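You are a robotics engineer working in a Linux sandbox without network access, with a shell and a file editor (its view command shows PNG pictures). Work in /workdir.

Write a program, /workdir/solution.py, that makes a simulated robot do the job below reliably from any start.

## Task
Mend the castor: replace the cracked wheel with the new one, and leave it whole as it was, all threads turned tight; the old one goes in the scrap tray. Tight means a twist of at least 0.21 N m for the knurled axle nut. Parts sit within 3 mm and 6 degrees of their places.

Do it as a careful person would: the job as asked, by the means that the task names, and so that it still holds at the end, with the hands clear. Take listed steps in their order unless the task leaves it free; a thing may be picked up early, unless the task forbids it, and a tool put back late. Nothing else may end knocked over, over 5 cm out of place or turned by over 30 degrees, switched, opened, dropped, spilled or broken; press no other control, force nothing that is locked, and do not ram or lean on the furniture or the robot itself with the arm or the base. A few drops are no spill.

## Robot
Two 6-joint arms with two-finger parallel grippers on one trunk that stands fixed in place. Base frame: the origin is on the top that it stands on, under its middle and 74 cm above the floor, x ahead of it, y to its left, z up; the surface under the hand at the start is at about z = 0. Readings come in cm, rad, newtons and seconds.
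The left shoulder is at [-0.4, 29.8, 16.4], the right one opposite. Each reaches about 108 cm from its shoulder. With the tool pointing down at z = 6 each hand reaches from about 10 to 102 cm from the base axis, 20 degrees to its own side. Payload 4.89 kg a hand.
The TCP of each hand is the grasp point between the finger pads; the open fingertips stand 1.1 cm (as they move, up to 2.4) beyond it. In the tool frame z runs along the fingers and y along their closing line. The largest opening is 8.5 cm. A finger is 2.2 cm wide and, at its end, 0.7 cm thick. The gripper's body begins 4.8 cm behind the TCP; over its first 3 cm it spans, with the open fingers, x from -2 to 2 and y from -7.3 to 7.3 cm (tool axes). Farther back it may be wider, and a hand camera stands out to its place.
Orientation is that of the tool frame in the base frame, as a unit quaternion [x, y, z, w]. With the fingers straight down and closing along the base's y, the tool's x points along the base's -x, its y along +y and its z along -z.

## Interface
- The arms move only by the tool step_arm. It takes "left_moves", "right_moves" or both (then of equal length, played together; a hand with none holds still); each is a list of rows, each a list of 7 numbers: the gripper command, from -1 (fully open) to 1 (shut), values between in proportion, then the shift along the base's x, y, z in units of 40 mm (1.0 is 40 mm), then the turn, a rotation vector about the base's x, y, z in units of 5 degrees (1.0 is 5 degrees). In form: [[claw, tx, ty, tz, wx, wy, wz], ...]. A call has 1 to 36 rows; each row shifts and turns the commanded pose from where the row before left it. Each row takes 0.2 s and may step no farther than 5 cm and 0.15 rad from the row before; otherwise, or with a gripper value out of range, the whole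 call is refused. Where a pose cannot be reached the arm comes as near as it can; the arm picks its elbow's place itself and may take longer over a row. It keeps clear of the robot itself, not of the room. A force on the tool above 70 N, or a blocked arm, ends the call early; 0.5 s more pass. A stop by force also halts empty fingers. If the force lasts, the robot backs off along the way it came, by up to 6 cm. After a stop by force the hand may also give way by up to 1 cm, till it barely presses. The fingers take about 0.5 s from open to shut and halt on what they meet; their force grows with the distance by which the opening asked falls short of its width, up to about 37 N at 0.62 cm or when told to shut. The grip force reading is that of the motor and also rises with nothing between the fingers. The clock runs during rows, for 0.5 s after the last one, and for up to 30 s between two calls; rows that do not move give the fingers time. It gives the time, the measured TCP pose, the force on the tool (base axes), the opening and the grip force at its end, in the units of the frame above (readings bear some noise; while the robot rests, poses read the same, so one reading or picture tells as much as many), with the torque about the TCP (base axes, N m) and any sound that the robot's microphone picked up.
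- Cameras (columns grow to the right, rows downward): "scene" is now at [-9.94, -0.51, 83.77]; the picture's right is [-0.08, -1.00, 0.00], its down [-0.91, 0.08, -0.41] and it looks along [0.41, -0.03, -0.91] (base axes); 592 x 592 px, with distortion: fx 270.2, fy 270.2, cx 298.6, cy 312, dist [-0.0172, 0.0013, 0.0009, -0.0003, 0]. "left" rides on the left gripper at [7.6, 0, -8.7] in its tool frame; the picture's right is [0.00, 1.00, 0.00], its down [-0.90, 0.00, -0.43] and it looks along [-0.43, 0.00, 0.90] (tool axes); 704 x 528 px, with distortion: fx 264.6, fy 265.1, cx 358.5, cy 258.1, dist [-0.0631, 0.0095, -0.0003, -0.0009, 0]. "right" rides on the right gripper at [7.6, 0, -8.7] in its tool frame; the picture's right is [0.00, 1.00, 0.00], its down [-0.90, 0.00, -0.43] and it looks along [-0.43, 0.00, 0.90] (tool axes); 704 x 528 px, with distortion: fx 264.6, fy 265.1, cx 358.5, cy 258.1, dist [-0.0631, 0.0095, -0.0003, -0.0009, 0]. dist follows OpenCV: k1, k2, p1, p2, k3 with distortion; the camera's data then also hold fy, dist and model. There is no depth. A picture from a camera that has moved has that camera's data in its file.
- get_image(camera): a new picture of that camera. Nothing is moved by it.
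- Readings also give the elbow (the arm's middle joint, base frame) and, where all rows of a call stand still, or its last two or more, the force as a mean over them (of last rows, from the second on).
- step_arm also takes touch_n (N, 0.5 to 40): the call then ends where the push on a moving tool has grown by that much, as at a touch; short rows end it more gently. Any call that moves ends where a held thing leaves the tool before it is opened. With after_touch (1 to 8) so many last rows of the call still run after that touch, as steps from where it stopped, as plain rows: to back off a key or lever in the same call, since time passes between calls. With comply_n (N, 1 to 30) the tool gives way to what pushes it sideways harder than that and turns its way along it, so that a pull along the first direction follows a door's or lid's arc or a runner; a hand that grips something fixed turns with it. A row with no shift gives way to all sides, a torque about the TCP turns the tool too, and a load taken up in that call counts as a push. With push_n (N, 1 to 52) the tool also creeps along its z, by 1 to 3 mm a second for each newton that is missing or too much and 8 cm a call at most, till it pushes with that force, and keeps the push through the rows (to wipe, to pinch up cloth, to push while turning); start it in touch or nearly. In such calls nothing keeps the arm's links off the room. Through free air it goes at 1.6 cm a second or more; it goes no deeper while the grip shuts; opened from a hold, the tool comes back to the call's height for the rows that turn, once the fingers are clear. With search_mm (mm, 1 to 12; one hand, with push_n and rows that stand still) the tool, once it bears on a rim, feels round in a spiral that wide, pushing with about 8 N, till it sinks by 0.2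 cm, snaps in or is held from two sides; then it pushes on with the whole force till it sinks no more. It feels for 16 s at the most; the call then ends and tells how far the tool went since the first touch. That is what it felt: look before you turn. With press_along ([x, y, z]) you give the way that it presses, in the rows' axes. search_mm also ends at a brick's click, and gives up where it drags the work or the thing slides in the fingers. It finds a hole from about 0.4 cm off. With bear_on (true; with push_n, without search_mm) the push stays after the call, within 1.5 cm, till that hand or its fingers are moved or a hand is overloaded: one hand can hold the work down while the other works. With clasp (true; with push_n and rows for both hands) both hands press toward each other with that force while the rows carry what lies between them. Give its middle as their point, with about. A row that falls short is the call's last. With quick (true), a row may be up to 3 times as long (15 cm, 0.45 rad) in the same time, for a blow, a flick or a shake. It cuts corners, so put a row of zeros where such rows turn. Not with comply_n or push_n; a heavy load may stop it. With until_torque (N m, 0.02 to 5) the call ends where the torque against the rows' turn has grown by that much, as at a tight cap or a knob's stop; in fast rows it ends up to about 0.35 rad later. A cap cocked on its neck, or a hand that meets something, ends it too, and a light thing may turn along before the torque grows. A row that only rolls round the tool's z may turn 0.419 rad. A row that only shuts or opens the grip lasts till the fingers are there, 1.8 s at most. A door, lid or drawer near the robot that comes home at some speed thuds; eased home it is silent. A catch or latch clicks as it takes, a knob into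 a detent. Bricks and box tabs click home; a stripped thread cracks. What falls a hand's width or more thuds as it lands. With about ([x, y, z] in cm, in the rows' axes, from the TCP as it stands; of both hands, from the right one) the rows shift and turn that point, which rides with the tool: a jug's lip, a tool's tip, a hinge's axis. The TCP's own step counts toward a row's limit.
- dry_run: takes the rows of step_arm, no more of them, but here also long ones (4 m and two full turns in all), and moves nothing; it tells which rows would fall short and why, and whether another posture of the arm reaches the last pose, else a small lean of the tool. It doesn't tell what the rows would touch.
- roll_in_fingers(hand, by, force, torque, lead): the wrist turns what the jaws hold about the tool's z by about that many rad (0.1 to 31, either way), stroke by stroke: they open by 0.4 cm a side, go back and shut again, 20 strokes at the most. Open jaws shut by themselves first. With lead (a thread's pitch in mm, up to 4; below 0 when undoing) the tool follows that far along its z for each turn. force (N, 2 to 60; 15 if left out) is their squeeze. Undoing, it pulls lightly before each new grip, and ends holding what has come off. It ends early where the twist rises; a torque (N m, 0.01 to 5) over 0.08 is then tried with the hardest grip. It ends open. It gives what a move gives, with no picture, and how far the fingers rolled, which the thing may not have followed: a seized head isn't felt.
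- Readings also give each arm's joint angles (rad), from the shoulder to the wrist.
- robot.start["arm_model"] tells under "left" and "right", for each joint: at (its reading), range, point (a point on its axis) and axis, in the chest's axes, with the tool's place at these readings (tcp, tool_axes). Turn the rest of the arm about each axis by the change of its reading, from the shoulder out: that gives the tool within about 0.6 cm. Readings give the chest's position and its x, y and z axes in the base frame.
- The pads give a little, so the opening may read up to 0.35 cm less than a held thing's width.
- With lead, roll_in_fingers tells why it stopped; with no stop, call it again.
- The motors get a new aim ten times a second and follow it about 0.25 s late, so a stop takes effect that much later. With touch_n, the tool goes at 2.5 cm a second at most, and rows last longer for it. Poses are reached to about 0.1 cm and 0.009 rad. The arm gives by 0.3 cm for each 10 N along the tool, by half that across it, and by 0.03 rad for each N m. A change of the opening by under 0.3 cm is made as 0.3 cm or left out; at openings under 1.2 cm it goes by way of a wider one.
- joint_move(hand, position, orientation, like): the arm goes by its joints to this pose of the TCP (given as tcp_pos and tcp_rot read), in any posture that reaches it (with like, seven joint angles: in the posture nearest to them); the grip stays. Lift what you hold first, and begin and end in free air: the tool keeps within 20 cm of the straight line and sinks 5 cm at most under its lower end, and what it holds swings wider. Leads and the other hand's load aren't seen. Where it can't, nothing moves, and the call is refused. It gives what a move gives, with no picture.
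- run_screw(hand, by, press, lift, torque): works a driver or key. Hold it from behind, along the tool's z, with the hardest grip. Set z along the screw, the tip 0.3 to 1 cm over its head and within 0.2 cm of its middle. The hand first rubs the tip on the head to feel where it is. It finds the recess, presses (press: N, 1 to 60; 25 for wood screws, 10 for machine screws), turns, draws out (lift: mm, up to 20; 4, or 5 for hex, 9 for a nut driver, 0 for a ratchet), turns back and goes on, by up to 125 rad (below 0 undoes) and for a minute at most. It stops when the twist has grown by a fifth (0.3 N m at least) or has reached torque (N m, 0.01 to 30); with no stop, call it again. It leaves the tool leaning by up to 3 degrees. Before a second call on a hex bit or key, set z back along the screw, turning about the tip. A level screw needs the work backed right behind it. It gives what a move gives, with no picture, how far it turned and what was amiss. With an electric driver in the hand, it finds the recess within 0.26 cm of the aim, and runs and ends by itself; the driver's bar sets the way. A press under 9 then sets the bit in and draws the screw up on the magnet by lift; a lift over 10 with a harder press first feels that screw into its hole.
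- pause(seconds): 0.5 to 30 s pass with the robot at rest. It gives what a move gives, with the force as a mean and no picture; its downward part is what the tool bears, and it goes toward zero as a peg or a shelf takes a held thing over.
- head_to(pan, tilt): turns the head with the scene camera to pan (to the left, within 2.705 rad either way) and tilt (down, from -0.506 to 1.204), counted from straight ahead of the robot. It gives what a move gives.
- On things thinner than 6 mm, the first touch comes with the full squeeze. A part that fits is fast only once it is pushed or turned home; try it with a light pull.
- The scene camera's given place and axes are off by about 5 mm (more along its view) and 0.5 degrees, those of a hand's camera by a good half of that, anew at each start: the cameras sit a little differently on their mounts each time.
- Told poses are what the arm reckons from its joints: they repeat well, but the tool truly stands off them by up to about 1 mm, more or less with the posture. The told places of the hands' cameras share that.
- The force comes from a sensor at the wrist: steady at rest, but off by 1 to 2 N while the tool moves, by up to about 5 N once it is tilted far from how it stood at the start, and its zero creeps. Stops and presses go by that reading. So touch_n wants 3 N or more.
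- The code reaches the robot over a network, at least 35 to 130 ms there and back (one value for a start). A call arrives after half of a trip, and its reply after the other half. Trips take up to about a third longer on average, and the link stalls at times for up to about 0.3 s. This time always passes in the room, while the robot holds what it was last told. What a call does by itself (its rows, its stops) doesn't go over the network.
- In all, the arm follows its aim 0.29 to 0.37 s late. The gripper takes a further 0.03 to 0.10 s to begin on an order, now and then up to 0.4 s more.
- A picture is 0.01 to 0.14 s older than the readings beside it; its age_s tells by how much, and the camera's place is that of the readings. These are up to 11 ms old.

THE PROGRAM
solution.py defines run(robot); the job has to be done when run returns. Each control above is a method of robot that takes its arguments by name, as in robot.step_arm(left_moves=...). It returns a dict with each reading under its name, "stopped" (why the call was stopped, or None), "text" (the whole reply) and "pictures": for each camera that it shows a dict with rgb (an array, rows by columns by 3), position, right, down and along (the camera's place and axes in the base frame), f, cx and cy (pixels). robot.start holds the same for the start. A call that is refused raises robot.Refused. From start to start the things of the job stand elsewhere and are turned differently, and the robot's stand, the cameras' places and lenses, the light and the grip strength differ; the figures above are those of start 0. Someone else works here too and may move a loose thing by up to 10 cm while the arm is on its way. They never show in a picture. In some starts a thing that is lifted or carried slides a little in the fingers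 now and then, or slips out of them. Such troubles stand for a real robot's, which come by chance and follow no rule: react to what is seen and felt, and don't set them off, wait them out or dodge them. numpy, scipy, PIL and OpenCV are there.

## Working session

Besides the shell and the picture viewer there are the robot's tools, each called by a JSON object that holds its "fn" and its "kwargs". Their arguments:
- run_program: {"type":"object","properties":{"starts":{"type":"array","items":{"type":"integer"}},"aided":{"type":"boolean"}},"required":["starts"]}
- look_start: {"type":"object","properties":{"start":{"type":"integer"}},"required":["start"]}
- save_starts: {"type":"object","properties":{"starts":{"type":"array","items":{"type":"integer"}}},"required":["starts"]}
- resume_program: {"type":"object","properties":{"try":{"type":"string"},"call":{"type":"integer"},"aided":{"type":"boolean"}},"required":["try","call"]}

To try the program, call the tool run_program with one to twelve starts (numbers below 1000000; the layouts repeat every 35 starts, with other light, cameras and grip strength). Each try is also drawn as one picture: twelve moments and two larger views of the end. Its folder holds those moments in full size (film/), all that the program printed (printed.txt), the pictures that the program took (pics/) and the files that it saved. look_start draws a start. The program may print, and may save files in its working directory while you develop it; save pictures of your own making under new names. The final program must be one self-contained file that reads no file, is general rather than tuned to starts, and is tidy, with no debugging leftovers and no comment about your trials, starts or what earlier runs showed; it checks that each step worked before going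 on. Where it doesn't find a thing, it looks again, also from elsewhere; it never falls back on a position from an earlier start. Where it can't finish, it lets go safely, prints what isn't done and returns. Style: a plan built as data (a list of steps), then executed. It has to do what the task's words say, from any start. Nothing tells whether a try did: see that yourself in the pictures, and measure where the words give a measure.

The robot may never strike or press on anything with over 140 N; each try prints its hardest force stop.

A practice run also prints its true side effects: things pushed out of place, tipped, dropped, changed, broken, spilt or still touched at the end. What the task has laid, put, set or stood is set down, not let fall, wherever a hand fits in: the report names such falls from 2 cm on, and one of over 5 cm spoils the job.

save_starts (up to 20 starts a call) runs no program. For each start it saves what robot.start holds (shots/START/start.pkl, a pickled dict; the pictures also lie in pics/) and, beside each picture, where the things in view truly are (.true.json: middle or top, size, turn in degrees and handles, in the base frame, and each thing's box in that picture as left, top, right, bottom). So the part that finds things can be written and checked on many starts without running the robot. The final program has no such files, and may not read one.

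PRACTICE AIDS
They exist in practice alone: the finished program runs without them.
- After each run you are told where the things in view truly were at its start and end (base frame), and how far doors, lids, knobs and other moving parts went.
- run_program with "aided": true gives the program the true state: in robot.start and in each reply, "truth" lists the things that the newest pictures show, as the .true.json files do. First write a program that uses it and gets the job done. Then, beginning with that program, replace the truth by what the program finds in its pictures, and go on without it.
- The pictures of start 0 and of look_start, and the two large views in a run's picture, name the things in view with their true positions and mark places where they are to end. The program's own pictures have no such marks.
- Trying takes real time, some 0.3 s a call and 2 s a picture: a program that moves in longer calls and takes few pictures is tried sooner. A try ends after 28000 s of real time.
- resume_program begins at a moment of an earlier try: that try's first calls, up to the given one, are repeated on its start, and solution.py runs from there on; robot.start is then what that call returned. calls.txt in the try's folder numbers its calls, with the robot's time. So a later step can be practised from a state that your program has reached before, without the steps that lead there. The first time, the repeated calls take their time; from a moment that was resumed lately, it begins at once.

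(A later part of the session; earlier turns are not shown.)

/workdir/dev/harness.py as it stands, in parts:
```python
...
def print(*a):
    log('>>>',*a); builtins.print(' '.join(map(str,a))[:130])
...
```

```bash
cd /workdir && sed -n 620,1180p solution.py
```

```text
    offset = offsets[1:-1][best] + 0.25 * np.clip((before - after) / (before - 2 * here + after - 1e-9), -1, 1)
    weight = np.where(merit > 0, here ** 2 / (here ** 2 + 0.02 ** 2), 0.0)
    return points, pixels + offset[:, None] * normals, normals, weight, offset


def agreement(shape, views, where, blockers=(), reach=2):
    """The share of the shape's visible edge points that the pictures bear out."""
    matches = [match_edges(view, shape, where, reach, blockers) for view in views]
    borne = np.concatenate([weight * (np.abs(offset) < reach - 1.1) for *_, weight, offset in matches])
    return float(borne.mean()) if len(borne) >= 20 else 0.0


def about(where, pivot):
    """A placing that shifts and turns a shape freely about a pivot in its frame."""
    return lambda values: where @ pivot @ pose(values[:3], values[3:]) @ inverse(pivot)


def align(shape, views, placing, spread, span=12, blockers=()):
    """Least-squares fit of a shape's edges to pictures in which it lies up to span pixels off.

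    placing(values) gives the shape's pose; the values start at zero and are held there as weakly
    as spread says. Returns the pose and its agreement with the pictures.
    """
    values, spread = np.zeros(len(spread)), np.array(spread, float)

    def matched(reach, within=0):
        where = placing(values)
        return [match_edges(view, shape, where, reach, blockers, within) for view in views]

    def errors(scaled, matches, softness):
        parts, where = [scaled], placing(scaled * spread)
        for view, (points, targets, normals, weight, _) in zip(views, matches):
            error = ((view.project(carry(where, points)) - targets) * normals).sum(axis=1)
            parts.append(np.sign(error) * softness * np.sqrt(weight * np.log1p((error / softness) ** 2)))
        return np.concatenate(parts)

    for reach, within, softness in ((5, span, 4.0), (5, 0, 1.2), (4, 0, 1.0), (3, 0, 0.7), (2, 0, 0.5), (2, 0, 0.5)):
        values = spread * optimize.least_squares(errors, values / spread, args=(matched(reach, within), softness),
                                                 max_nfev=12).x
    return placing(values), agreement(shape, views, placing(values), blockers)


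def colour_fit(shape, views, where, blockers=(), surroundings=True):
    """From 0 to 1, how well the pictures have the shape's colours where they should show."""
    found = {}
    for (colour, points), view in itertools.product(shape.facing_up(where), views):
        if surroundings or colour != "table":
            seen = view.sees(carry(where, points) + 0.15 * UP, [(shape, where), *blockers])
            found.setdefault(colour, []).extend(view.likeness(colour, carry(where, points))[seen])
    return float(np.prod([np.mean(values or [0.7]) for values in found.values()]) ** (1 / len(found)))


def search(shape, views, middle, radius, yaws=(0.0,), step=0.4, count=3):
    """The likeliest places of a shape on the table, judged by its colours: (merit, pose), best first."""
    inner = int(radius / step)
    rim = int(max(np.hypot(*points[:, :2].T).max() for _, points in shape.patches) / step) + 2
    axis = np.arange(-inner - rim, inner + rim + 1) * step
    plane = np.stack(np.meshgrid(middle[0] + axis, middle[1] + axis, [0.0], indexing="ij"), -1).reshape(-1, 3)
    totals = {colour: 0.0 for colour, _ in shape.patches}
    for colour, points in shape.patches:
        cells = plane + points[0, 2] * UP
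        seen = np.array([view.sees(cells) for view in views])
        likeness = (seen * [view.likeness(colour, cells) for view in views]).sum(axis=0)
        likeness = np.where(seen.any(axis=0), likeness / np.maximum(seen.sum(axis=0), 1), 0.25)
        likeness = likeness.reshape(len(axis), -1).astype(np.float32)
        corners = [np.round(carry(level(0, 0, 0, yaw), points)[:, :2] / step).astype(int) + rim for yaw in yaws]
        totals[colour] += np.array([sum(likeness[i:i + 2 * inner + 1, j:j + 2 * inner + 1] for i, j in turned)
                                    for turned in corners])
    shares = [total / sum(len(p) for c, p in shape.patches if c == colour) for colour, total in totals.items()]
    merit = np.prod(shares, axis=0) ** (1 / len(shares))
    best = ndimage.gaussian_filter(merit.max(axis=0), 1.0)
    peaks = np.argwhere((best == ndimage.maximum_filter(best, int(5 / step))) & (best > 0.3))
    peaks = sorted(peaks, key=lambda peak: -best[tuple(peak)])[:count]
    return [(float(best[i, j]), level(middle[0] + axis[i + rim], middle[1] + axis[j + rim], 0,
                                      yaws[merit[:, i, j].argmax()])) for i, j in peaks]


def likely_poses(shape, attitude, views, spots, seen):
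    """Of the spots, the two on which a shape in this attitude best fits the colours and edges of the views."""
    weights = seen / np.maximum(seen.sum(axis=0), 1)
    coloured = carry(attitude, shape.coloured(attitude))
    for points, least in ((coloured[:1], 0.3), (coloured, 0.6)):
        share = sum(weight * view.likeness(shape.colour, spots[:, None] + points).mean(axis=1)
                    for view, weight in zip(views, weights))
        keep = np.flatnonzero(share > least)
        if not len(keep):
            return []
        spots, weights, share = spots[keep], weights[:, keep], share[keep]
    skip = len(shape.points) // 50 + 1
    points, ahead = (carry(attitude, (shape.points + step * shape.tangents)[::skip]) for step in (0, 0.05))
    merit = np.zeros(len(spots))
    for view, weight in zip(views, weights):
        pixels = view.project(spots[:, None] + points)
        strength = view.edge_strength(pixels, across(view.project(spots[:, None] + ahead) - pixels), 1.3)
        merit += weight * share * (strength / (strength + 0.05)).mean(axis=1)
    first = spots[merit.argmax()]
    second = spots[(merit * (np.linalg.norm(spots - first, axis=1) > 1.5)).argmax()]
    return [level(*spot) @ attitude for spot in (first, second)]


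def resting_spots(middle, radius, things):
    """Points on the table and on the tops of things, within radius of the middle."""
    cells = np.mgrid[-radius:radius:0.25, -radius:radius:0.25, 0:1].reshape(3, -1).T
    cells = cells[np.hypot(*cells[:, :2].T) < radius] + (*middle[:2, 3], 0)
    spots = [cells]
    for shape, where in things:
        local = carry(inverse(where), cells)[:, :2]
        for low, high, _ in shape.solids:
            spots.append(cells[((local > low[:2]) & (local < high[:2])).all(axis=1)] + (where[2, 3] + high[2]) * UP)
    return np.vstack(spots)


def can_rest(part, where, things, table):
    """Whether a part in this pose stays out of the table and all things, and doesn't balance high up on one."""
    points, lowest = carry(where, part.shape.surface), part.lowest(where)
    inside = sum(shape.padded(-0.1).contains(carry(inverse(at), points)).mean() for shape, at in things)
    return (inside < 0.3 and np.median(table.from_unknown(points)) > 1.6 and lowest > -0.35
            and (lowest < 1.0 or abs(where[2, 2]) > 0.68))


def in_the_open(view, points, things, table):
    """Which points show against the table or something flat on it."""
    eye = view.camera[:3, 3]
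    behind = eye + (points - eye) * (eye[2] - 0.85) / (eye[2] - points[:, 2:])
    return view.sees(behind, [(shape.padded(0.3), at) for shape, at in things]) & (table.from_unknown(behind) > 1.6)


@dataclass(order=True)
class Sighting:
    sure: bool               # whether it is more than a chance likeness of what was there before
    support: float
    where: np.ndarray = field(compare=False)


def find_fallen(part, views, spots, things, table, guesses=()):
    """Sightings of a part that lies anyhow, on one of the spots or near a guess; the best first."""
    enough = min(len(views), 2)

    def support(share, where):
        """Weighs the share of edges that are borne out by how many are in view."""
        return share ** 2 * edges_in_view(part.looks(where), views, where, things)

    def shortlist(spots, guesses=()):
        seen = np.array([view.sees(spots + min(part.height, 1.0) * UP, things) for view in views])
        guesses = [*guesses, *(guess for attitude in part.attitudes()
                               for guess in likely_poses(part.looks(attitude), attitude, views, spots, seen))]
        guesses.sort(key=lambda guess: -support(agreement(part.looks(guess), views, guess, things, reach=3), guess))
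        return guesses[:7]

    def stands_out(shape, where):
        points = carry(where, shape.coloured(where))
        return sum(np.sum(view.likeness(shape.colour, points) * in_the_open(view, points, things, table))
                   for view in views) > 0.7 * enough * len(points)

    clear = sum(in_the_open(view, spots + UP, things, table) for view in views) >= enough
    guesses, found = shortlist(spots[clear]) + shortlist(spots[~clear], guesses), []
    for guess, (sink, tilt, trust) in itertools.product(guesses, ((0.03, 1e-6, 1.0), (0.4, 0.2, 0.88))):
        shape, pivot = part.looks(guess), inverse(guess) @ level(*(guess @ part.pinch)[:3, 3])
        where, _ = align(shape, views, about(guess, pivot), (0.5, 0.5, sink, tilt, tilt, 0.1), 4, things)
        shares = np.sort([agreement(shape, [view], where, things) for view in views])
        shares *= colour_fit(shape, views, where, things, surroundings=False)
        merit, from_all_sides = trust * shares[-enough:].mean(), len(views) > 2 and shares[0] > 0.39
        if (from_all_sides or merit > 0.35 + 0.05 * enough) and can_rest(part, where, things, table):
            weight = support(merit, where)
            sure = from_all_sides or weight > 100 * enough or stands_out(shape, where)
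            found.append(Sighting(bool(sure), weight, where))
    return sorted(found, reverse=True)


# ---------------------------------------------------------------- the table

class Table:
    """Where bare table has been seen, and where something unknown stands, which counts as tall."""

    TALL = 28.0

    def __init__(self):
        self.cells = np.moveaxis(np.mgrid[-15:100, -80:81, 0:1], 0, -1)[:, :, 0].astype(float)
        self.bare = np.zeros(self.cells.shape[:2], bool)
        self.covered = self.bare.copy()
        self.unknown = spatial.cKDTree(np.zeros((0, 2)))

    def note(self, views, things):
        """Takes in views, which vote on each cell; things are the (shape, pose) of what is known to be there."""
        seen = np.array([view.sees(self.cells.reshape(-1, 3), things).reshape(self.bare.shape) for view in views])
        votes = seen & [view.likeness("table", self.cells) > 0.5 for view in views]
        self.bare |= votes.sum(axis=0) > 0.3 * seen.sum(axis=0)
        self.covered = (self.covered | seen.any(axis=0)) & ~self.bare
        self.covered &= spatial.cKDTree(surfaces(things)[:, :2]).query(self.cells[..., :2])[0] > 2.5
        self.unknown = spatial.cKDTree(self.cells[ndimage.binary_opening(self.covered, np.ones((3, 3)))][:, :2])

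    def from_unknown(self, points):
        """How far points are from anything unknown, up to 5 cm; below zero inside it."""
        away = np.minimum(self.unknown.query(points[:, :2], distance_upper_bound=6)[0] - 0.4, 5)
        return np.where(points[:, 2] < self.TALL, away, 5)

    def is_open(self, points):
        """Which points are over table that has been seen bare all round them."""
        cells = np.clip(np.round(points[:, :2] - self.cells[0, 0, :2]).astype(int), 0, np.array(self.bare.shape) - 1)
        return ndimage.binary_erosion(self.bare, iterations=2)[tuple(cells.T)]

    def room(self, things, points):
        """How far points are from anything but bare table, and from anything that is high."""
        known = surfaces(things)
        holes = self.cells[ndimage.binary_opening(~self.bare, np.ones((2, 2)))]
        return [spatial.cKDTree(np.vstack([others[:, :2], self.unknown.data])).query(points[..., :2])[0]
                for others in (np.vstack([known, holes]), known[known[:, 2] > 5])]


def surfaces(things):
    return np.vstack([carry(where, shape.surface) for shape, where in things])


# ---------------------------------------------------------------- an arm

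class Arm:
    FLIP = pose(turn=(0, np.pi, 0))
    WRIST_OFFSET = 13.3      # of the hand from the plane in which the arm folds
    TIGHTEST_FOLD = 15.0     # least distance from the shoulder to the wrist
    ROLL_LIMIT = 2.9

    def __init__(self, robot, side):
        self.robot, self.side = robot, side
        self.sign = 1 if side == "left" else -1
        self.state = robot.start
        self.shoulder = np.add(robot.start["arm_model"][side]["point"][0], robot.start["chest position"])
        self.base = self.shoulder[:2]
        self.mount = self.table_colour = None
        self.mount_correction = np.zeros(6)
        self.claw = -1.0
        self.aim = self.hand

    def reading(self, name):
        return np.array(self.state[f"{self.side}_{name}"], float)

    @property
    def hand(self):
        return pose(self.reading("tcp_pos"), Rotation.from_quat(self.reading("tcp_rot")).as_rotvec()) @ self.FLIP

    @property
    def opening(self):
        return float(self.reading("opening"))

    def rest(self, seconds=0.5):
        self.state = self.robot.pause(seconds=seconds)

    def look(self):
        """A view from the hand's camera, which is taken to be fixed to the hand."""
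        self.rest()
        picture = self.robot.get_image(camera=self.side)["pictures"][self.side]
        if self.mount is None:
            self.mount = inverse(self.hand) @ told_pose(picture)
        view = View(picture, self.hand @ self.mount, self.mount_correction, self.table_colour,
                    [(gripper_shape(self.opening), self.hand)])
        self.table_colour = view.table_colour
        return view

    def polar(self, hand):
        """A pose as the arm's heading, the reach, the height and the wrist's roll."""
        x, y = hand[:2, 3] - self.base
        reach = max(np.hypot(x, y), self.WRIST_OFFSET)
        heading = np.arctan2(y, x) + self.sign * np.arcsin(self.WRIST_OFFSET / reach)
        return np.array([heading, reach, hand[2, 3], wrap(yaw_of(hand) - heading)])

    def from_polar(self, heading, reach, z, roll):
        bearing = heading - self.sign * np.arcsin(self.WRIST_OFFSET / reach)
        return level(*(self.base + reach * np.array([np.cos(bearing), np.sin(bearing)])), z, heading + roll)

    def rolled(self, hand, roll):
        """The same place with the wrist at this roll."""
        return level(*hand[:3, 3], self.polar(hand)[0] + np.clip(roll, -self.ROLL_LIMIT, self.ROLL_LIMIT))

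    def arc(self, start, goal, count=10):
        """Poses that lead round the arm's base and keep the wrist within its range."""
        first, last = (np.r_[self.polar(end), slant_of(end)] for end in (start, goal))
        return [self.from_polar(*between[:4]) @ pose(turn=between[4:])
                for between in np.linspace(first, last, count + 1)[1:-1]] + [goal]

    def wrist(self, hand):
        """The joint at the end of the forearm, in the hand's plane, and the way from there to the forearm."""
        last = carry(hand, (0, 0, 24.2))
        sideways = self.sign * level(0, 0, 0, self.polar(level(*last))[0])[:3, 1]
        link = self.sign * np.cross(sideways, hand[:3, 2])
        return last - 10 * link / np.linalg.norm(link), sideways

    def body(self, hand, opening):
        """Points all over the hand and the joints behind it."""
        joint, sideways = self.wrist(hand)
        return np.vstack([carry(hand, hand_points(round(opening, 1))), joint + JOINT, joint + 12.7 * sideways + JOINT])

    def room_to_fold(self, hand):
        """How much nearer to the shoulder the wrist could come."""
        joint, sideways = self.wrist(hand)
        return np.linalg.norm(np.cross(joint - self.shoulder, sideways)) - self.TIGHTEST_FOLD

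    def rows(self, poses, step=4.0, turn=0.14):
        rows, here = [], self.aim
        for there in poses:
            shift, spin = (there - here)[:3, 3], turn_of(there @ inverse(here))
            count = int(max(np.linalg.norm(shift) / step, np.linalg.norm(spin) / turn)) + 1
            rows += [[self.claw, *(shift / 4 / count).tolist(), *(np.degrees(spin) / 5 / count).tolist()]] * count
            here = there
        return rows

    def play(self, rows, goal, **options):
        """Runs rows that lead to the goal; tells whether the touch or twist that options ask for ended them."""
        for first in range(0, len(rows), 36):
            self.state = self.robot.step_arm(**{f"{self.side}_moves": rows[first:first + 36]}, **options)
            why = self.state["stopped"]
            if why:
                way = (goal - self.aim)[:3, 3]
                share = (self.hand - self.aim)[:3, 3] @ way / max(way @ way, 1e-9)
                self.aim = level(*(share * way)) @ self.aim if "row's line" in why else self.hand
                if options and "asked" in why:
                    return True
                raise Trouble(why)
        self.aim = goal
        return False

    def move(self, *poses):
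        for way in (poses, poses[-1:]):
            self.play(self.rows(way), way[-1])
            if np.linalg.norm((self.hand - self.aim)[:3, 3]) < 0.5:
                return
            self.aim = self.hand
        raise Trouble("the arm fell short of its aim")

    def go_to_height(self, z):
        self.move(at_height(self.aim, z))

    def feel(self, goal, step=0.2, force=4.0):
        """Moves slowly; tells whether the hand touched something on the way."""
        return self.play(self.rows([goal], step), goal, touch_n=force)

    def feel_to_height(self, z, step=0.2, force=4.0):
        return self.feel(at_height(self.aim, z), step, force)

    def settle(self, goal):
        """Comes down to a pose in stages, and makes up for their mean error in the last."""
        errors = []
        for above in (0.9, 0.6, 0.3):
            self.move(raised(goal, above))
            error = inverse(self.aim) @ self.hand
            errors.append([error[:3, 3], turn_of(error)])
        self.aim = self.aim @ pose(*0.75 * np.mean(errors, axis=0))
        self.move(goal)

    def roll(self, angle, per_row=0.4, **options):
        count = int(abs(angle) / per_row) + 1
        spin = np.degrees(self.aim[:3, 2] * angle / count) / 5
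        return self.play([[self.claw, 0.0, 0.0, 0.0, *spin.tolist()]] * count,
                         self.aim @ level(0, 0, 0, angle), **options)

    def jaws(self, opening):
        self.claw = float(np.clip(1 - opening / 4.25, -1, 1))
        self.play([[self.claw] + [0.0] * 6] * 2, self.aim)

    def reaches(self, poses):
        rows = self.rows(poses, step=60, turn=1.5)
        return "every row is in reach" in self.robot.dry_run(**{f"{self.side}_moves": rows})["text"]


# ---------------------------------------------------------------- the job

CRUISE = 18.0            # TCP height at which a held part clears the castor
HIGH = 32.0              # TCP height at which the hand clears everything on the table
AXLE_TIP = 11.65
PITCH = 0.125
STROKE = 5.2             # turn of the wrist between two grips on the nut
TIGHT = 0.21             # N m
APPROACH = 5.0           # length of the hand's straight way in and out
AGREEMENT = 0.35         # share of a shape's edges that a picture must bear out
FAINT = 0.25             # the same where the shape's place is known beforehand

# Shifts and turns with which a part is tried when it catches on the axle or on a pin.
NUDGES = [(0, 0, 0), (-0.08, 0, 0), (0.08, 0, 0), (0, 0.08, 0), (0, -0.08, 0), (-0.16, 0, 0), (0.16, 0, 0),
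          (0, 0, 0.015), (0, 0, -0.015), (-0.28, 0, 0), (0.28, 0, 0)]


class Job:
    def __init__(self, robot):
        self.robot = robot
        self.arms = {side: Arm(robot, side) for side in ("left", "right")}
        self.arm = None
        self.table = Table()
        self.parts = make_parts()
        self.tray = Part("scrap tray", tray_shape(), is_round=False, place="table")
        self.castor = None
        self.first_views, self.bad_places, self.bad_grips = [], [], []
        self.sightings, self.beliefs = [], []    # of the part that is missing
        self.held = self.in_hand = None
        self.width = 0.0         # of the held part between the fingers
        self.hold_seen = False   # whether a picture has borne out in_hand
        self.rounds = 0          # of views round a place

    # ------------------------------------------------------------ what is where

    def seat(self, part):
        return raised(self.castor, part.seat)

    def place_castor(self, where):
        self.castor = where
        for part in self.parts.values():
            if part.place == "seat":
                part.where = self.seat(part)

    def things(self, but=None):
        """Shape and pose of all that is known to stand on the table."""
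        return [(MAST, np.eye(4)), (FRAME, self.castor)] + [
            (thing.shape, thing.where) for thing in [self.tray, *self.parts.values()]
            if thing is not but and thing.where is not None and thing.place not in ("hand", "lost")]

    def whole_castor(self):
        return castor_shape([part for part in self.parts.values() if part.place == "seat"])

    def overview(self):
        picture = self.robot.get_image(camera="scene")["pictures"]["scene"]
        return View(picture, told_pose(picture), np.zeros(6))

    def look(self):
        view = self.arm.look()
        if self.held:
            view.blockers.append((self.held.shape.padded(0.3), self.arm.hand @ self.in_hand))
        return view

    def refine(self, thing, view, guess):
        """Fits a thing that lies level to a view: its pose, and how well they agree."""
        spread = (0.5, 0.5, 1e-6 if thing.is_round else 0.1)
        return align(thing.shape, [view], lambda v: guess @ level(v[0], v[1], 0, v[2]), spread,
                     24 if thing is self.tray else 12, self.things(but=thing))

    def locate(self, thing, view, radius=16.0):
        """Looks for a thing on the table, within radius of its last place; None if the view doesn't show it."""
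        middle, others = self.castor if thing.where is None else thing.where, self.things(but=thing)
        step = np.clip(thing.shape.points[:, 1].max() / 5, 0.3, 0.6)
        yaws = yaw_of(middle) + turns(1 if thing.is_round else 48)
        guesses = [guess for _, guess in search(thing.shape, [view], middle[:2, 3], radius, yaws, step, count=4)]
        best, best_merit = None, 0.0
        for guess in guesses + ([] if thing.where is None else [thing.where]):
            if all(distance(guess, where) > 3 for _, where in others):
                where, share = self.refine(thing, view, guess)
                colours = colour_fit(thing.shape, [view], where, others)
                merit = share * colours - 0.002 * distance(where, middle)
                if share > AGREEMENT and colours > 0.75 and merit > best_merit:
                    best, best_merit = where, merit
        return best

    def lookouts(self, thing):
        """Goes from one high place to the next, the nearest to a thing's last place first; gives their views."""
        last = self.castor if thing.where is None else thing.where
        spots = [self.arm.from_polar(self.arm.polar(self.castor)[0] + aside, reach, HIGH, roll)
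                 for aside, reach, roll in ((0, 35, 0), (0.7, 46, 0), (-0.7, 46, 0), (0, 35, 1.6), (0, 35, -1.6),
                                            (-0.7, 46, 2.8), (0.7, 46, 2.8), (0, 35, 2.8))]
        for spot in sorted(spots, key=lambda spot: distance(spot, last)):
            if self.arm.reaches(self.route(spot)):
                self.travel(spot)
                yield self.look()

    def hunt(self, thing):
        """Searches the whole table for a thing that stands on it."""
        for view in self.lookouts(thing):
            where = self.locate(thing, view, radius=60.0)
            if where is not None:
                thing.where = where
                return self.table.note([view], self.things())
        raise Trouble(f"the {thing.name} is nowhere to be seen")

    def shows_on_seat(self, part, views):
        others, spread = self.things(but=part), (0.05, 0.05, 0.05, 1e-6 if part.is_round else 0.01)
        where, share = align(part.shape, views, lambda v: self.seat(part) @ level(*v), spread, 0, others)
        merit = share * colour_fit(part.shape, views, where, others, surroundings=False)
        return (merit > (0.3 if part.is_thin else 0.4) and abs(where[2, 3] - part.seat) < 0.25
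                and edges_in_view(part.shape, views, where, others) > 40)

    def spots(self, middle, radius, things):
        """Where a fallen part may rest within radius of the middle, but for where it has been sought in vain."""
        spots, in_vain = resting_spots(middle, radius, things), [at for at in self.beliefs if self.tries_at(at) > 1]
        return spots[(self.table.from_unknown(spots) > 0.4) & clear_of(spots, in_vain, 1.5)]

    def tries_at(self, where):
        """How often the missing part has been believed to be at this place."""
        return sum(distance(where, other) < 1 for other in self.beliefs)

    def credit(self, sighting):
        """Whether a sighting is still sure, and its weight."""
        tries = self.tries_at(sighting.where)
        return sighting.sure and tries < 2, sighting.support / (1 + tries)

    def views_round(self, middle):
        """Looks at a place from three sides, other ones each time; from nearer the castor if room is short."""
        views, rolls = [], np.array([-2.1, 0, 2.1]) + (0, 0.7, -0.7)[self.rounds % 3]
        places = np.linspace(middle[:2, 3], self.castor[:2, 3], int(distance(middle, self.castor) / 4) + 2)
        self.rounds += 1
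        for roll in rolls[::-1] if self.arm.polar(self.arm.aim)[3] > 0 else rolls:
            over = (self.arm.rolled(level(*place, CRUISE), roll) for place in places)
            self.travel(self.best_pose(over, self.arm.opening, wanted=2.0))
            views.append(self.look())
        return views

    def inspections(self, part):
        """Looks closely at a part's last place, then wherever a wider view hints at it: the places and their views."""
        searched, near = [part.where], self.views_round(part.where)
        yield part.where, near
        if 10 < distance(part.where, self.castor) < 25:
            yield self.castor, self.views_round(self.castor)
        for views in itertools.chain([near], ([view] for view in self.lookouts(part))):
            spots = self.spots(part.where, 50.0, [])
            spots = spots[clear_of(spots, searched, 8) & self.table.is_open(spots)]
            for hint in find_fallen(part, views, spots, self.things(), self.table)[:1]:
                searched.append(hint.where)
                yield hint.where, self.views_round(hint.where)

    def believe(self, part, where):
        """Takes a part to lie in this pose."""
        self.beliefs.append(where)
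        upright, flat = tilt_of(where) < 0.15, level(*where[:3, 3], yaw_of(where))
        if upright and distance(where, self.castor) < 0.4:
            part.place, part.where = "axle", level(*self.castor[:2, 3], max(where[2, 3], part.seat), yaw_of(where))
        elif upright and where[2, 3] < 0.2:
            clear = self.table.room(self.things(), carry(flat, part.shape.points))[0].min() > 1.5
            part.place, part.where = "table" if clear else "astray", at_height(flat, 0)
        else:
            part.place, part.where = "astray", flat if tilt_of(where) < 0.08 else where

    def find(self, part):
        """Finds a part that has fallen, or isn't where it was; a doubtful sighting counts once all else is searched."""
        self.arm.jaws(8.5)
        self.sightings = [Sighting(False, old.support, old.where) for old in self.sightings]
        on_axle = [at_height(self.castor, z) for z in np.arange(part.seat, AXLE_TIP, 0.3)]
        for middle, views in self.inspections(part):
            if self.shows_on_seat(part, views):
                part.place, part.where = "seat", self.seat(part)
                return
            things = self.things()
            self.sightings += find_fallen(part, views, self.spots(middle, 14.0, things), things, self.table, on_axle)
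            if any(self.credit(sighting)[0] for sighting in self.sightings):
                break
        if not self.sightings:
            raise Trouble(f"the {part.name} is nowhere to be seen")
        self.believe(part, max(self.sightings, key=self.credit).where)

    # ------------------------------------------------------------ moving about

    def gap(self, hands, opening, but=None, load=np.zeros((0, 3))):
        """How near the hand at these poses, and points that ride with it, come to anything."""
        points = np.vstack([np.vstack([self.arm.body(hand, opening), carry(hand, load)]) for hand in hands])
        return min(self.table.from_unknown(points).min(),
                   *(shape.gap(carry(inverse(where), points)) for shape, where in self.things(but)))

    def over_table(self, hand, opening):
        """How far all of the arm but the fingers stays above the table."""
        points = self.arm.body(hand, opening)
        return points[np.linalg.norm(points - hand[:3, 3], axis=1) > opening / 2 + 4, 2].min()

    def route(self, goal):
        """Up, across and down to a pose; across at the lowest height that is clear."""
        start = self.arm.aim
        turn = abs(self.arm.polar(goal)[3] - self.arm.polar(start)[3])
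        turn += 2 * np.linalg.norm(slant_of(goal) - slant_of(start))
        count = int(distance(start, goal) / 4 + turn / 0.4) + 1
        load = carry(self.in_hand, self.held.shape.padded(1.0).surface) if self.held else np.zeros((0, 3))
```

```bash
cd /workdir && sed -n 1180,1747p solution.py
```

```text
        load = carry(self.in_hand, self.held.shape.padded(1.0).surface) if self.held else np.zeros((0, 3))
        for height in (CRUISE, HIGH):
            ends = [at_height(end, max(end[2, 3], height)) for end in (start, goal)]
            arc = self.arm.arc(*ends, count)
            if count == 1 or self.gap(arc[:-1], self.arm.opening, load=load) > 1.5:
                break
        return [ends[0], *arc, goal]

    def travel(self, goal):
        up, *arc, down = self.route(goal)
        if up[2, 3] > self.arm.hand[2, 3] + 0.5:
            self.arm.move(up)
        self.arm.move(*arc)
        if down[2, 3] < self.arm.hand[2, 3] - 0.5:
            self.arm.move(down)

    def best_pose(self, poses, opening, but=None, wanted=2.5):
        """The first of the hand's poses that it reaches and that leaves it the wanted room, else the roomiest."""
        tight = []
        for hand in poses:
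            if abs(self.arm.polar(hand)[3]) > Arm.ROLL_LIMIT + 0.01 or self.over_table(hand, opening) < 0.5:
                continue
            way_in = [hand @ level(0, 0, back) for back in (APPROACH, APPROACH / 2, 0.3)]
            way_in += [at_height(way_in[0], z) for z in np.arange(CRUISE, way_in[0][2, 3], -3.0)]
            gap = min(self.gap(way_in, opening, but), *map(self.arm.room_to_fold, way_in))
            if gap >= wanted and self.arm.reaches(self.route(hand)):
                return hand
            if 0 < gap < wanted:
                tight.append((gap, hand))
        for _, hand in sorted(tight, key=lambda entry: -entry[0]):
            if self.arm.reaches(self.route(hand)):
                return hand
        raise Trouble("no pose with room for the hand is in reach")

    def yaws_at(self, place, count):
        """Yaws all round, as far as the wrist turns at this place; the nearest to the castor's first."""
        yaws = [yaw_of(self.castor) + turn for turn in sorted(wrap(turns(count)), key=abs)]
        return [yaw for yaw in yaws if abs(self.arm.polar(level(*place, yaw))[3]) < Arm.ROLL_LIMIT]

    # ------------------------------------------------------------ getting ready

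    def find_castor(self):
        """Finds the castor roughly, and with it the arm that is to work."""
        pan, tilt = self.robot.start["head pan, tilt"]
        self.first_views = [arm.look() for arm in self.arms.values()]
        for aside in (0.0, 0.4, -0.4):
            if aside:
                self.robot.head_to(pan=pan + aside, tilt=tilt - 0.1)
            self.first_views.append(self.overview())
            found = search(self.whole_castor(), self.first_views[-1:], (35, 0), 60, turns(48), step=0.6)
            if found and found[0][0] > 0.55:
                self.place_castor(found[0][1])
                self.arm = self.arms["left" if self.castor[1, 3] > 0 else "right"]
                return
        raise Trouble("the castor is nowhere to be seen")

    def park_other_arm(self):
        arm = next(arm for arm in self.arms.values() if arm is not self.arm)
        lifted, heading = raised(arm.aim, 6), -arm.sign * 0.8
        arm.move(lifted, *arm.arc(lifted, arm.from_polar(heading, 32, 60, 0)),
                 arm.from_polar(heading, 45, 92, 0) @ leaning(-np.pi / 2))

    def survey(self):
        """Looks over the table from above the castor."""
        lifted = at_height(self.arm.aim, max(self.arm.aim[2, 3], HIGH + 2))
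        self.arm.move(lifted, *self.arm.arc(lifted, at_height(self.castor, HIGH)))
        view, whole = self.look(), self.whole_castor()
        found = search(whole, [view], self.castor[:2, 3], 8, turns(96), step=0.3)
        if not found:
            raise Trouble("the hand's camera doesn't show the castor")
        self.place_castor(align(whole, [view], lambda v: found[0][1] @ level(v[0], v[1], 0, v[2]), (1, 1, 0.1))[0])
        loose = (self.tray, self.parts["new wheel"])
        for thing in loose:
            thing.where = self.locate(thing, view, radius=55.0)
        self.table.note([*self.first_views, view, self.overview()], self.things())
        for thing in loose:
            if thing.where is None:
                self.hunt(thing)

    def measure_castor(self):
        """Fits the castor's place and the camera's mount together to views from four sides."""
        views = []
        for roll in (2.34, 0.78, -0.78, -2.34):
            self.travel(self.arm.rolled(at_height(self.castor, CRUISE), roll))
            views.append(self.look())
        rough, mount = raised(self.castor, AXLE_TIP), self.arm.mount_correction

        def placing(values):
            mount[:] = values[:6]
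            return rough @ pose((*values[6:8], 0), values[8:]) @ level(0, 0, -AXLE_TIP)

        fitted, share = align(self.whole_castor(), views, placing,
                              [0.3] * 3 + [0.008] * 3 + [0.5, 0.5, 0.004, 0.004, 0.05], span=18)
        if share < 0.45:
            raise Trouble("the close views of the castor don't agree")
        self.place_castor(level(*carry(fitted, AXLE_TIP * UP)[:2], 0, yaw_of(fitted)))

    # ------------------------------------------------------------ holding a part

    def jaws_empty(self):
        return self.arm.opening < 0.25

    def jaws_fit(self, slack=0.0):
        return not self.jaws_empty() and -0.45 - slack < self.arm.opening - self.width < 0.25 + slack

    def open_for(self, width, play=PLAY):
        self.width = width
        self.arm.jaws(width + play)

    def grip(self, part):
        self.arm.jaws(0)
        if not self.jaws_fit(0.5 if part.place == "astray" else 0.0):
            self.open_for(self.width)
            part.place = "lost"
            raise Trouble(f"the jaws didn't shut on the {part.name}")
        self.held, part.place, self.hold_seen = part, "hand", False
        self.sightings, self.beliefs = [], []
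        self.in_hand = inverse(self.arm.hand) @ part.where
        axis = self.in_hand[:3, 2]
        if part.is_round and abs(axis[1]) < 0.5:
            self.in_hand[:3, :3] = leaning(np.arctan2(axis[0], axis[2]))[:3, :3]

    def let_go(self, place, where):
        part, self.held = self.held, None
        part.place, part.where = place, where
        self.arm.jaws(max(self.width, self.arm.opening) + PLAY)

    def check_hold(self):
        """Measures how the part lies in the hand; its height and tilt change only if it has plainly slid."""
        part, view, last = self.held, self.arm.look(), self.arm.hand @ self.in_hand
        if self.jaws_empty():
            raise Trouble(f"the {part.name} isn't in the hand")
        twist = 1e-6 if part.is_round else 0.03

        def fitted(swing, sink, tilt):
            guess = last @ part.pinch @ leaning(swing) @ inverse(part.pinch)
            return align(part.shape, [view], about(guess, part.pinch), (0.3, 0.3, sink, tilt, tilt, twist), span=18)

        self.hold_seen = False
        if tilt_of(self.in_hand) < 1.0 and self.jaws_fit():
            still, fits = fitted(0, 1e-6, 1e-6), [fitted(0, 0.4, 0.02)]
            if fits[0][1] < 0.5:
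                fits += [fitted(swing, 0.4, 0.04) for swing in (0.15, -0.15, 0.35, -0.35, 0.6, -0.6)]
            where, share = max(fits, key=lambda fit: fit[1] ** 2 * edges_in_view(part.shape, [view], fit[0]))
            slide = inverse(last @ part.pinch) @ where @ part.pinch
            if share < still[1] + 0.17 or (abs(slide[2, 3]) < 0.22 and tilt_of(slide) < 0.035):
                where, share = still
            if share > FAINT:
                self.in_hand, self.hold_seen = inverse(self.arm.hand) @ where, True

    def holds_square(self):
        """Whether the part is seen to lie in the hand well enough to go on the axle."""
        off = self.in_hand @ self.held.grip
        return (self.hold_seen and tilt_of(off) < 0.07 and abs(np.sin(yaw_of(off))) < 0.2
                and (np.abs(off[:3, 3]) < (0.8, 0.8, 0.45)).all())

    def hand_for(self, where):
        """The upright hand's pose that brings the held part to this place and yaw."""
        turned = level(0, 0, 0, yaw_of(where) - (0 if self.held.is_round else yaw_of(self.in_hand)))
        return level(*(where[:3, 3] - carry(turned, self.in_hand[:3, 3]))) @ turned

    def lower_round(self, part, hand):
        """Lowers the open fingers round a part; for a thin one, until they feel what it lies on."""
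        for _ in range(3):
            way = (inverse(self.arm.aim) @ hand)[2, 3] - 0.4 * part.is_thin
            touched = self.arm.feel(self.arm.aim @ level(0, 0, way), step=0.1 if part.is_thin else 0.3)
            short = (inverse(hand) @ self.arm.hand)[2, 3]
            if touched:
                self.arm.move(self.arm.aim @ level(0, 0, 0.2))
            if short < 0.3:
                return
            if touched:
                break
            self.arm.aim = self.arm.hand
        part.place = "lost"
        raise Trouble(f"the fingers didn't get down round the {part.name}")

    def reach_round(self, part, yaw):
        """Brings the open fingers round a part that is on the axle."""
        hand = level(*(part.where @ part.grip)[:3, 3], yaw)
        self.open_for(part.width)
        self.travel(at_height(hand, CRUISE))
        self.arm.settle(at_height(hand, max(hand[2, 3] + part.height - part.bite, AXLE_TIP) + 0.5))
        self.lower_round(part, hand)

    def take_off(self, part):
        self.reach_round(part, yaw_of(part.where) + (self.arm.sign * np.pi / 2 if part.is_thin else 0))
        self.grip(part)
        self.draw_off()

    def draw_off(self):
        if self.arm.feel_to_height(AXLE_TIP + 0.8 + self.held.grip[2, 3], step=0.5, force=15):
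            raise Trouble(f"the {self.held.name} sticks on the axle")
        self.arm.go_to_height(CRUISE)
        self.check_hold()

    def best_grip(self, part):
        """A square grip if there is room for one, else the next best: the hand's pose, the width and the play."""
        grips = [grip for grip in part.grips(self.yaws_at(part.where[:3, 3], 32))
                 if not any(alike(grip[1], bad) for bad in self.bad_grips)]
        for play in (PLAY, NARROW):
            for (square, width), group in itertools.groupby(grips, lambda grip: (grip[0] < 0.06, grip[2])):
                with contextlib.suppress(Trouble):
                    hands = [hand for _, hand, _ in group]
                    return self.best_pose(hands, width + play, part, 1.5 if square else 0.5), width, play
        part.place = "lost"
        self.bad_grips.clear()
        raise Trouble(f"the hand can't get at the {part.name}")

    def look_again(self, part):
        """Measures a part on the table anew; gives how it has moved."""
        view = self.look()
        where = self.locate(part, view)
        if where is None:
            part.place = "lost"
            raise Trouble(f"the {part.name} isn't where it was")
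        moved, part.where = where @ inverse(part.where), where
        self.table.note([view], self.things())
        return moved

    def pick_up(self, part):
        hand, width, play = self.best_grip(part)
        self.open_for(width, play)
        self.travel(at_height(hand @ level(0, 0, APPROACH), CRUISE))
        if part.place == "table":
            for back in (4, part.height - part.bite + 1.1):
                before, hand = hand, self.look_again(part) @ hand
                if not alike(hand, before):
                    raise Trouble(f"the {part.name} has moved")
                self.arm.move(hand @ level(0, 0, back))
            self.arm.settle(hand @ level(0, 0, part.height - part.bite + 0.5))
        self.bad_grips.append(hand)
        astray = part.place == "astray"
        if astray and self.arm.feel(hand @ level(0, 0, APPROACH), step=0.5):
            part.place = "lost"
            raise Trouble(f"the hand met something on its way to the {part.name}")
        self.lower_round(part, hand)
        self.grip(part)
        if (self.arm.feel(self.arm.aim @ level(0, 0, 3), step=0.5, force=12)
                or astray and self.arm.feel_to_height(CRUISE, step=0.5, force=12)):
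            raise Trouble(f"the {part.name} is caught")
        self.bad_grips.clear()
        self.arm.go_to_height(CRUISE)
        self.check_hold()

    def take(self, part):
        """Gets a part into the hand from wherever it is."""
        if part.place == "lost":
            self.find(part)
        if part.place in ("seat", "axle"):
            (self.unscrew if part.name == "nut" else self.take_off)(part)
        elif part.place != "hand":
            self.pick_up(part)

    def take_square(self, part):
        """Takes a part; one that lies askew in the hand is put down and taken afresh."""
        for _ in range(4):
            self.take(part)
            if self.holds_square():
                return
            self.put_on_table(part)
        raise Trouble(f"the {part.name} doesn't come to lie square in the hand")

    # ------------------------------------------------------------ putting a part somewhere

    def set_down(self, where, place):
        """Lowers the held part until it stands, lets go of it and sees that it lies there."""
        hand, part = self.hand_for(where), self.held
        self.arm.move(raised(hand, 5.5))
        touched = (self.arm.feel_to_height(hand[2, 3] + 0.8, step=0.5)
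                   or self.arm.feel_to_height(hand[2, 3] - 1.0, step=0.15))
        if not touched or self.arm.hand[2, 3] - hand[2, 3] > 0.9:
            self.hold_seen = False
            raise Trouble(f"the {part.name} didn't come to stand where it should")
        self.let_go("lost", where)
        self.arm.go_to_height(CRUISE)
        where, share = self.refine(part, self.look(), where)
        if share < 0.5:
            raise Trouble(f"the {part.name} isn't seen where it was put")
        part.place, part.where = place, where

    def stances(self):
        """Poses of the hand in which the held part meets the table; first those that leave it low and foot down."""
        part, found = self.held, []
        fingers = gripper_shape(round(self.width + PLAY, 1)).surface
        fingers = fingers[fingers[:, 2] < 0]
        for lean, aside in itertools.product(np.arange(-1.0, 1.5, 0.05), (0, 0.3, -0.3, 0.6, -0.6)):
            hand = pose(turn=(aside, 0, 0)) @ leaning(lean)
            where = hand @ self.in_hand
            hand = raised(hand, -min(part.lowest(where), carry(hand, fingers)[:, 2].min() + 0.15))
            middle = carry(hand @ self.in_hand, part.shape.surface).mean(axis=0)
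            foot_up = part.overturned is not None and where[2, 2] < 0.4
            found.append((middle[2] + 10 * foot_up + 0.1 * abs(lean) + 0.5 * abs(aside), level(*-middle[:2], 0) @ hand))
        return [hand for _, hand in sorted(found, key=lambda entry: entry[0])]

    def ease_down(self, place):
        """Sets down a part that is held askew, so that it comes to lie as near to upright as the hand can lean."""
        part = self.held
        hands = (level(*place, yaw) @ stance for stance in self.stances() for yaw in self.yaws_at(place, 16))
        hand = self.best_pose(hands, self.width + PLAY, wanted=1.0)
        self.travel(at_height(hand @ level(0, 0, APPROACH), CRUISE))
        if not (self.arm.feel(raised(hand, 1.0), step=0.5) or self.arm.feel_to_height(hand[2, 3] - 1.0, step=0.15)):
            raise Trouble(f"the {part.name} didn't meet the table")
        self.let_go("lost", self.arm.hand @ self.in_hand)
        self.arm.move(self.arm.aim @ level(0, 0, APPROACH))
        self.arm.go_to_height(CRUISE)
        self.find(part)

    def free_places(self, part):
        """Poses for a part on bare table with room round them, the handiest first."""
        grips = self.table.cells[::2, ::2].reshape(-1, 3)
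        reach = np.hypot(*(grips[:, :2] - self.arm.base).T)
        grips = grips[(reach > 29) & (reach < 68) & (grips[:, 0] > 14)]
        turned = level(0, 0, 0, yaw_of(self.castor)) @ level(-part.grip_x, 0, 0)
        footprint = np.vstack([np.zeros(3), carry(turned, part.shape.points[::8])])
        clear, from_high = self.table.room(self.things(), grips[:, None] + footprint)
        cost = np.hypot(*(grips[:, :2] - self.castor[:2, 3]).T)
        cost += 6 * np.maximum(5.5 - clear.min(axis=1), 0)
        cost += 5 * np.maximum((15 if part.is_round else 20) - from_high[:, 0], 0)
        usable = (clear.min(axis=1) > 3) & (from_high[:, 0] > 11)
        return [level(*grip) @ turned for grip in grips[usable][cost[usable].argsort()]]

    def is_bare(self, view, part, where):
        around = np.mgrid[-2:2.1:1, -2:2.1:1, 0:1].reshape(3, -1).T
        points = (carry(where, part.shape.points[::8] * (1, 1, 0))[:, None] + around).reshape(-1, 3)
        points = points[view.sees(points, self.things())]
        return (view.likeness("table", points) < 0.3).sum() <= 0.01 * len(points)

    def put_on_table(self, part):
        first = len(self.bad_places)
        for where in self.free_places(part):
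            if len(self.bad_places) > first + 10:
                break
            if any(distance(where, other) < 6 for other in self.bad_places):
                continue
            self.bad_places.append(where)
            hand = self.hand_for(where) if self.holds_square() else where @ part.grip
            if self.gap([raised(hand, 1.0)], part.width + PLAY) > 0.5 and self.arm.reaches(self.route(hand)):
                self.travel(at_height(hand, CRUISE))
                self.check_hold()
                if self.is_bare(self.look(), part, where):
                    if self.holds_square():
                        self.set_down(where, "table")
                    else:
                        self.ease_down(carry(where, part.shape.surface).mean(axis=0) * (1, 1, 0))
                    return self.bad_places.clear()
        raise Trouble(f"there is no free place for the {part.name}")

    def lay_aside(self, part):
        if part.place == "lost":
            self.find(part)
        for _ in range(4):
            if part.place == "table":
                return
            self.take(part)
            self.put_on_table(part)
        raise Trouble(f"the {part.name} doesn't come to lie upright on the table")

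    def bring_square(self, hand):
        """Carries the held part to above this pose of the hand, and sees that it hasn't slid."""
        self.travel(at_height(hand, CRUISE))
        self.check_hold()
        if not self.holds_square():
            raise Trouble(f"the {self.held.name} has slid in the fingers")

    def scrap(self, part):
        self.take_square(part)
        spots = [(self.tray.where @ level(x, y, 0.4) @ part.grip)[:3, 3]
                 for x, y in itertools.product((0, -1.3, 1.3), repeat=2)]
        hand = self.best_pose([level(*spot, yaw) for spot in spots for yaw in self.yaws_at(spot, 12)],
                              part.width + PLAY, wanted=1.5)
        self.bring_square(hand)
        where = self.locate(self.tray, self.look())
        if where is None:
            self.hunt(self.tray)
            raise Trouble("the scrap tray wasn't where it had been")
        moved, self.tray.where = (where - self.tray.where)[:2, 3], where
        if np.hypot(*moved) > 1.5:
            raise Trouble("the scrap tray has moved")
        self.set_down(level(*(hand[:2, 3] + moved), 0.4, yaw_of(hand)), "tray")

    def thread_on(self, part, depth, yaw):
        """Brings the held part over the axle and lowers it until its foot is at this height."""
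        goal = level(*self.castor[:2, 3], depth, yaw)
        self.bring_square(self.hand_for(goal))
        self.arm.settle(raised(self.hand_for(goal), AXLE_TIP + 0.5 - depth))
        for x, y, turn in NUDGES:
            hand = self.hand_for(goal @ level(x, y, 0, turn))
            self.arm.move(at_height(hand, self.arm.aim[2, 3]))
            if not self.arm.feel_to_height(hand[2, 3] - 0.7, force=6):
                break
            if self.arm.hand[2, 3] - hand[2, 3] < 0.35:
                return
            self.arm.move(raised(self.arm.aim, 0.4))
        self.draw_off()
        self.put_on_table(part)
        part.place = "lost"
        raise Trouble(f"the {part.name} didn't go down the axle")

    def leave_on_seat(self, part):
        self.let_go("lost", self.seat(part))
        self.arm.go_to_height(CRUISE)
        if not self.shows_on_seat(part, [self.look()]):
            raise Trouble(f"the {part.name} isn't seen on its seat")
        part.place = "seat"

    def fit(self, part):
        if part.place == "lost":
            self.find(part)
        if part.place != "seat":
            self.take_square(part)
            self.thread_on(part, part.seat, yaw_of(self.castor))
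            self.leave_on_seat(part)

    # ------------------------------------------------------------ the thread

    def turn_nut(self, nut, angle, **options):
        """One stroke, in which the hand gives way to the nut's travel; tells whether the twist ended it."""
        travel = max(angle / (2 * np.pi) * PITCH, nut.seat + nut.grip[2, 3] - 0.2 - self.arm.aim[2, 3])
        self.arm.move(raised(self.arm.aim, travel / 2))
        seated = self.arm.roll(angle, **options)
        if not seated:
            self.arm.move(raised(self.arm.aim, travel / 2))
            nut.where = raised(nut.where, travel)
        return seated

    def nut_is_loose(self):
        """A light pull, which a nut on its thread doesn't follow."""
        before = self.arm.aim
        if not self.arm.feel(raised(before, 0.7), step=0.1, force=5):
            return True
        self.arm.move(before)
        return False

    def regrip(self, nut, roll):
        self.let_go("axle", nut.where)
        self.arm.roll(roll - self.arm.polar(self.arm.aim)[3])
        self.grip(nut)

    def unscrew(self, nut):
        self.reach_round(nut, yaw_of(self.arm.rolled(self.castor, -STROKE / 2)))
        self.grip(nut)
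        for _ in range(12):
            self.turn_nut(nut, STROKE)
            if self.nut_is_loose():
                return self.draw_off()
            self.regrip(nut, -STROKE / 2)
        raise Trouble("the nut doesn't come off")

    def screw_on(self, nut):
        """Starts the nut on its thread and runs it half way down."""
        self.take_square(nut)
        self.thread_on(nut, AXLE_TIP - 0.2, yaw_of(self.arm.rolled(self.castor, STROKE / 2)))
        nut.where = at_height(self.castor, AXLE_TIP - 0.2)
        self.arm.move(raised(self.arm.aim, -0.1))
        self.turn_nut(nut, -STROKE, until_torque=0.15)
        if self.nut_is_loose():
            raise Trouble("the nut didn't take the thread")
        for _ in range(3):
            self.regrip(nut, STROKE / 2)
            self.turn_nut(nut, -STROKE, until_torque=0.15)
        self.let_go("axle", nut.where)

    def turn_home(self):
        """Turns in small steps until the twist is ample or the fingers have slid; tells whether the nut is tight."""
        twists = [0.0]
        while len(twists) < 30 and min(twists[-2:]) < 2 * TIGHT:
            self.arm.roll(-0.04)
            twists.append(self.arm.reading("torque")[2])
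        return np.minimum(twists[1:], twists[:-1]).max() > 1.4 * TIGHT

    def tighten(self, nut):
        if nut.place == "lost":
            self.find(nut)
            if nut.place != "seat":
                self.screw_on(nut)
        self.reach_round(nut, yaw_of(self.arm.rolled(self.castor, STROKE / 2)))
        self.grip(nut)
        for _ in range(12):
            if self.turn_nut(nut, -STROKE, per_row=0.1, until_torque=0.12):
                self.regrip(nut, 1.0)
                if self.turn_home():
                    return self.leave_on_seat(nut)
            self.regrip(nut, STROKE / 2)
        raise Trouble("the nut doesn't get tight")

    # ------------------------------------------------------------ ends, good or bad

    def recover(self):
        """After trouble: sees whether the part is still in the hand, and lifts the hand clear."""
        self.arm.rest()
        self.arm.aim = start = self.arm.hand
        if self.held and self.jaws_empty():
            self.held.place, self.held.where, self.held = "lost", start @ self.in_hand, None
        if start[2, 3] < CRUISE - 1 and self.arm.feel_to_height(CRUISE, step=0.5, force=12) and self.held:
            self.arm.move(start)
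            self.let_go("lost", start @ self.in_hand)
            self.arm.go_to_height(CRUISE)

    def withdraw(self):
        self.arm.go_to_height(HIGH)

    def put_down(self):
        if self.held:
            self.put_on_table(self.held)

    def lower_and_open(self):
        if self.held:
            self.arm.feel_to_height(0, step=0.5)
            self.let_go("lost", self.arm.hand @ self.in_hand)
            self.arm.go_to_height(CRUISE)


# ---------------------------------------------------------------- the plan

@dataclass
class Step:
    words: str
    action: Callable
    part: str = None


ABOVE_THE_WHEEL = ["washer", "fork plate", "thread guard", "outer wheel", "brake block"]

PLAN = [
    Step("find the castor", Job.find_castor),
    Step("park the other arm", Job.park_other_arm),
    Step("find the new wheel and the scrap tray", Job.survey),
    Step("measure the castor", Job.measure_castor),
    *[Step(f"take off the {name}", Job.lay_aside, name) for name in ["nut", *ABOVE_THE_WHEEL]],
    Step("put the cracked wheel in the scrap tray", Job.scrap, "cracked wheel"),
    *[Step(f"fit the {name}", Job.fit, name) for name in ["new wheel", *ABOVE_THE_WHEEL[::-1]]],
    Step("screw on the nut", Job.screw_on, "nut"),
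    Step("tighten the nut", Job.tighten, "nut"),
    Step("lift the hand clear", Job.withdraw),
]

GIVING_UP = [
    Step("lift the hand off the work", Job.recover),
    Step("put what is in the hand on the table", Job.put_down),
    Step("let go where the hand is", Job.lower_and_open),
]

TRIES = 14


def carry_out(job, step):
    """Tries a step until it works; tells whether it did."""
    for attempt in range(TRIES):
        try:
            if attempt and job.arm:
                job.recover()
            step.action(job, *([job.parts[step.part]] if step.part else []))
            return True
        except (Trouble, ValueError, job.robot.Refused) as trouble:
            print(f"Trouble in the step '{step.words}': {trouble}")
    return False


def run(robot):
    job = Job(robot)
    for index, step in enumerate(PLAN):
        if not carry_out(job, step):
            for last_step in GIVING_UP if job.arm else []:
                carry_out(job, last_step)
            print("Not done:", "; ".join(step.words for step in PLAN[index:]))
            return
    print("The castor is mended.")
```

```bash
cd /workdir && python3 - <<'E'
import ast,re,collections
s=open('solution.py').read(); t=ast.parse(s)
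words=collections.Counter(re.findall(r'[A-Za-z_]\w*',s))
for n in ast.walk(t):
    if isinstance(n,(ast.FunctionDef,ast.ClassDef)) and words[n.name]<2: print('unused def',n.name)
    if isinstance(n,ast.FunctionDef):
        st={x.id for x in ast.walk(n) if isinstance(x,ast.Name) and isinstance(x.ctx,ast.Store)}|{a.arg for a in n.args.args}
        ld={x.id for x in ast.walk(n) if isinstance(x,ast.Name) and isinstance(x.ctx,ast.Load)}
        u=st-ld-{'_','self'}
        if u: print(n.name,u)
    if isinstance(n,ast.Attribute) and isinstance(n.ctx,ast.Store) and words[n.attr]<2: print('attr',n.attr)
for n in t.body:
    if isinstance(n,ast.Assign):
        for x in ast.walk(n.targets[0]):
            if isinstance(x,ast.Name) and words[x.id]<2: print('const',x.id)
print('open(' in s, 'truth' in s)
E
md5sum solution.py; cp solution.py final_v8.py
```

```text
unused def run
True False
aa139ec39476c868d7894f4319143d32  solution.py
```

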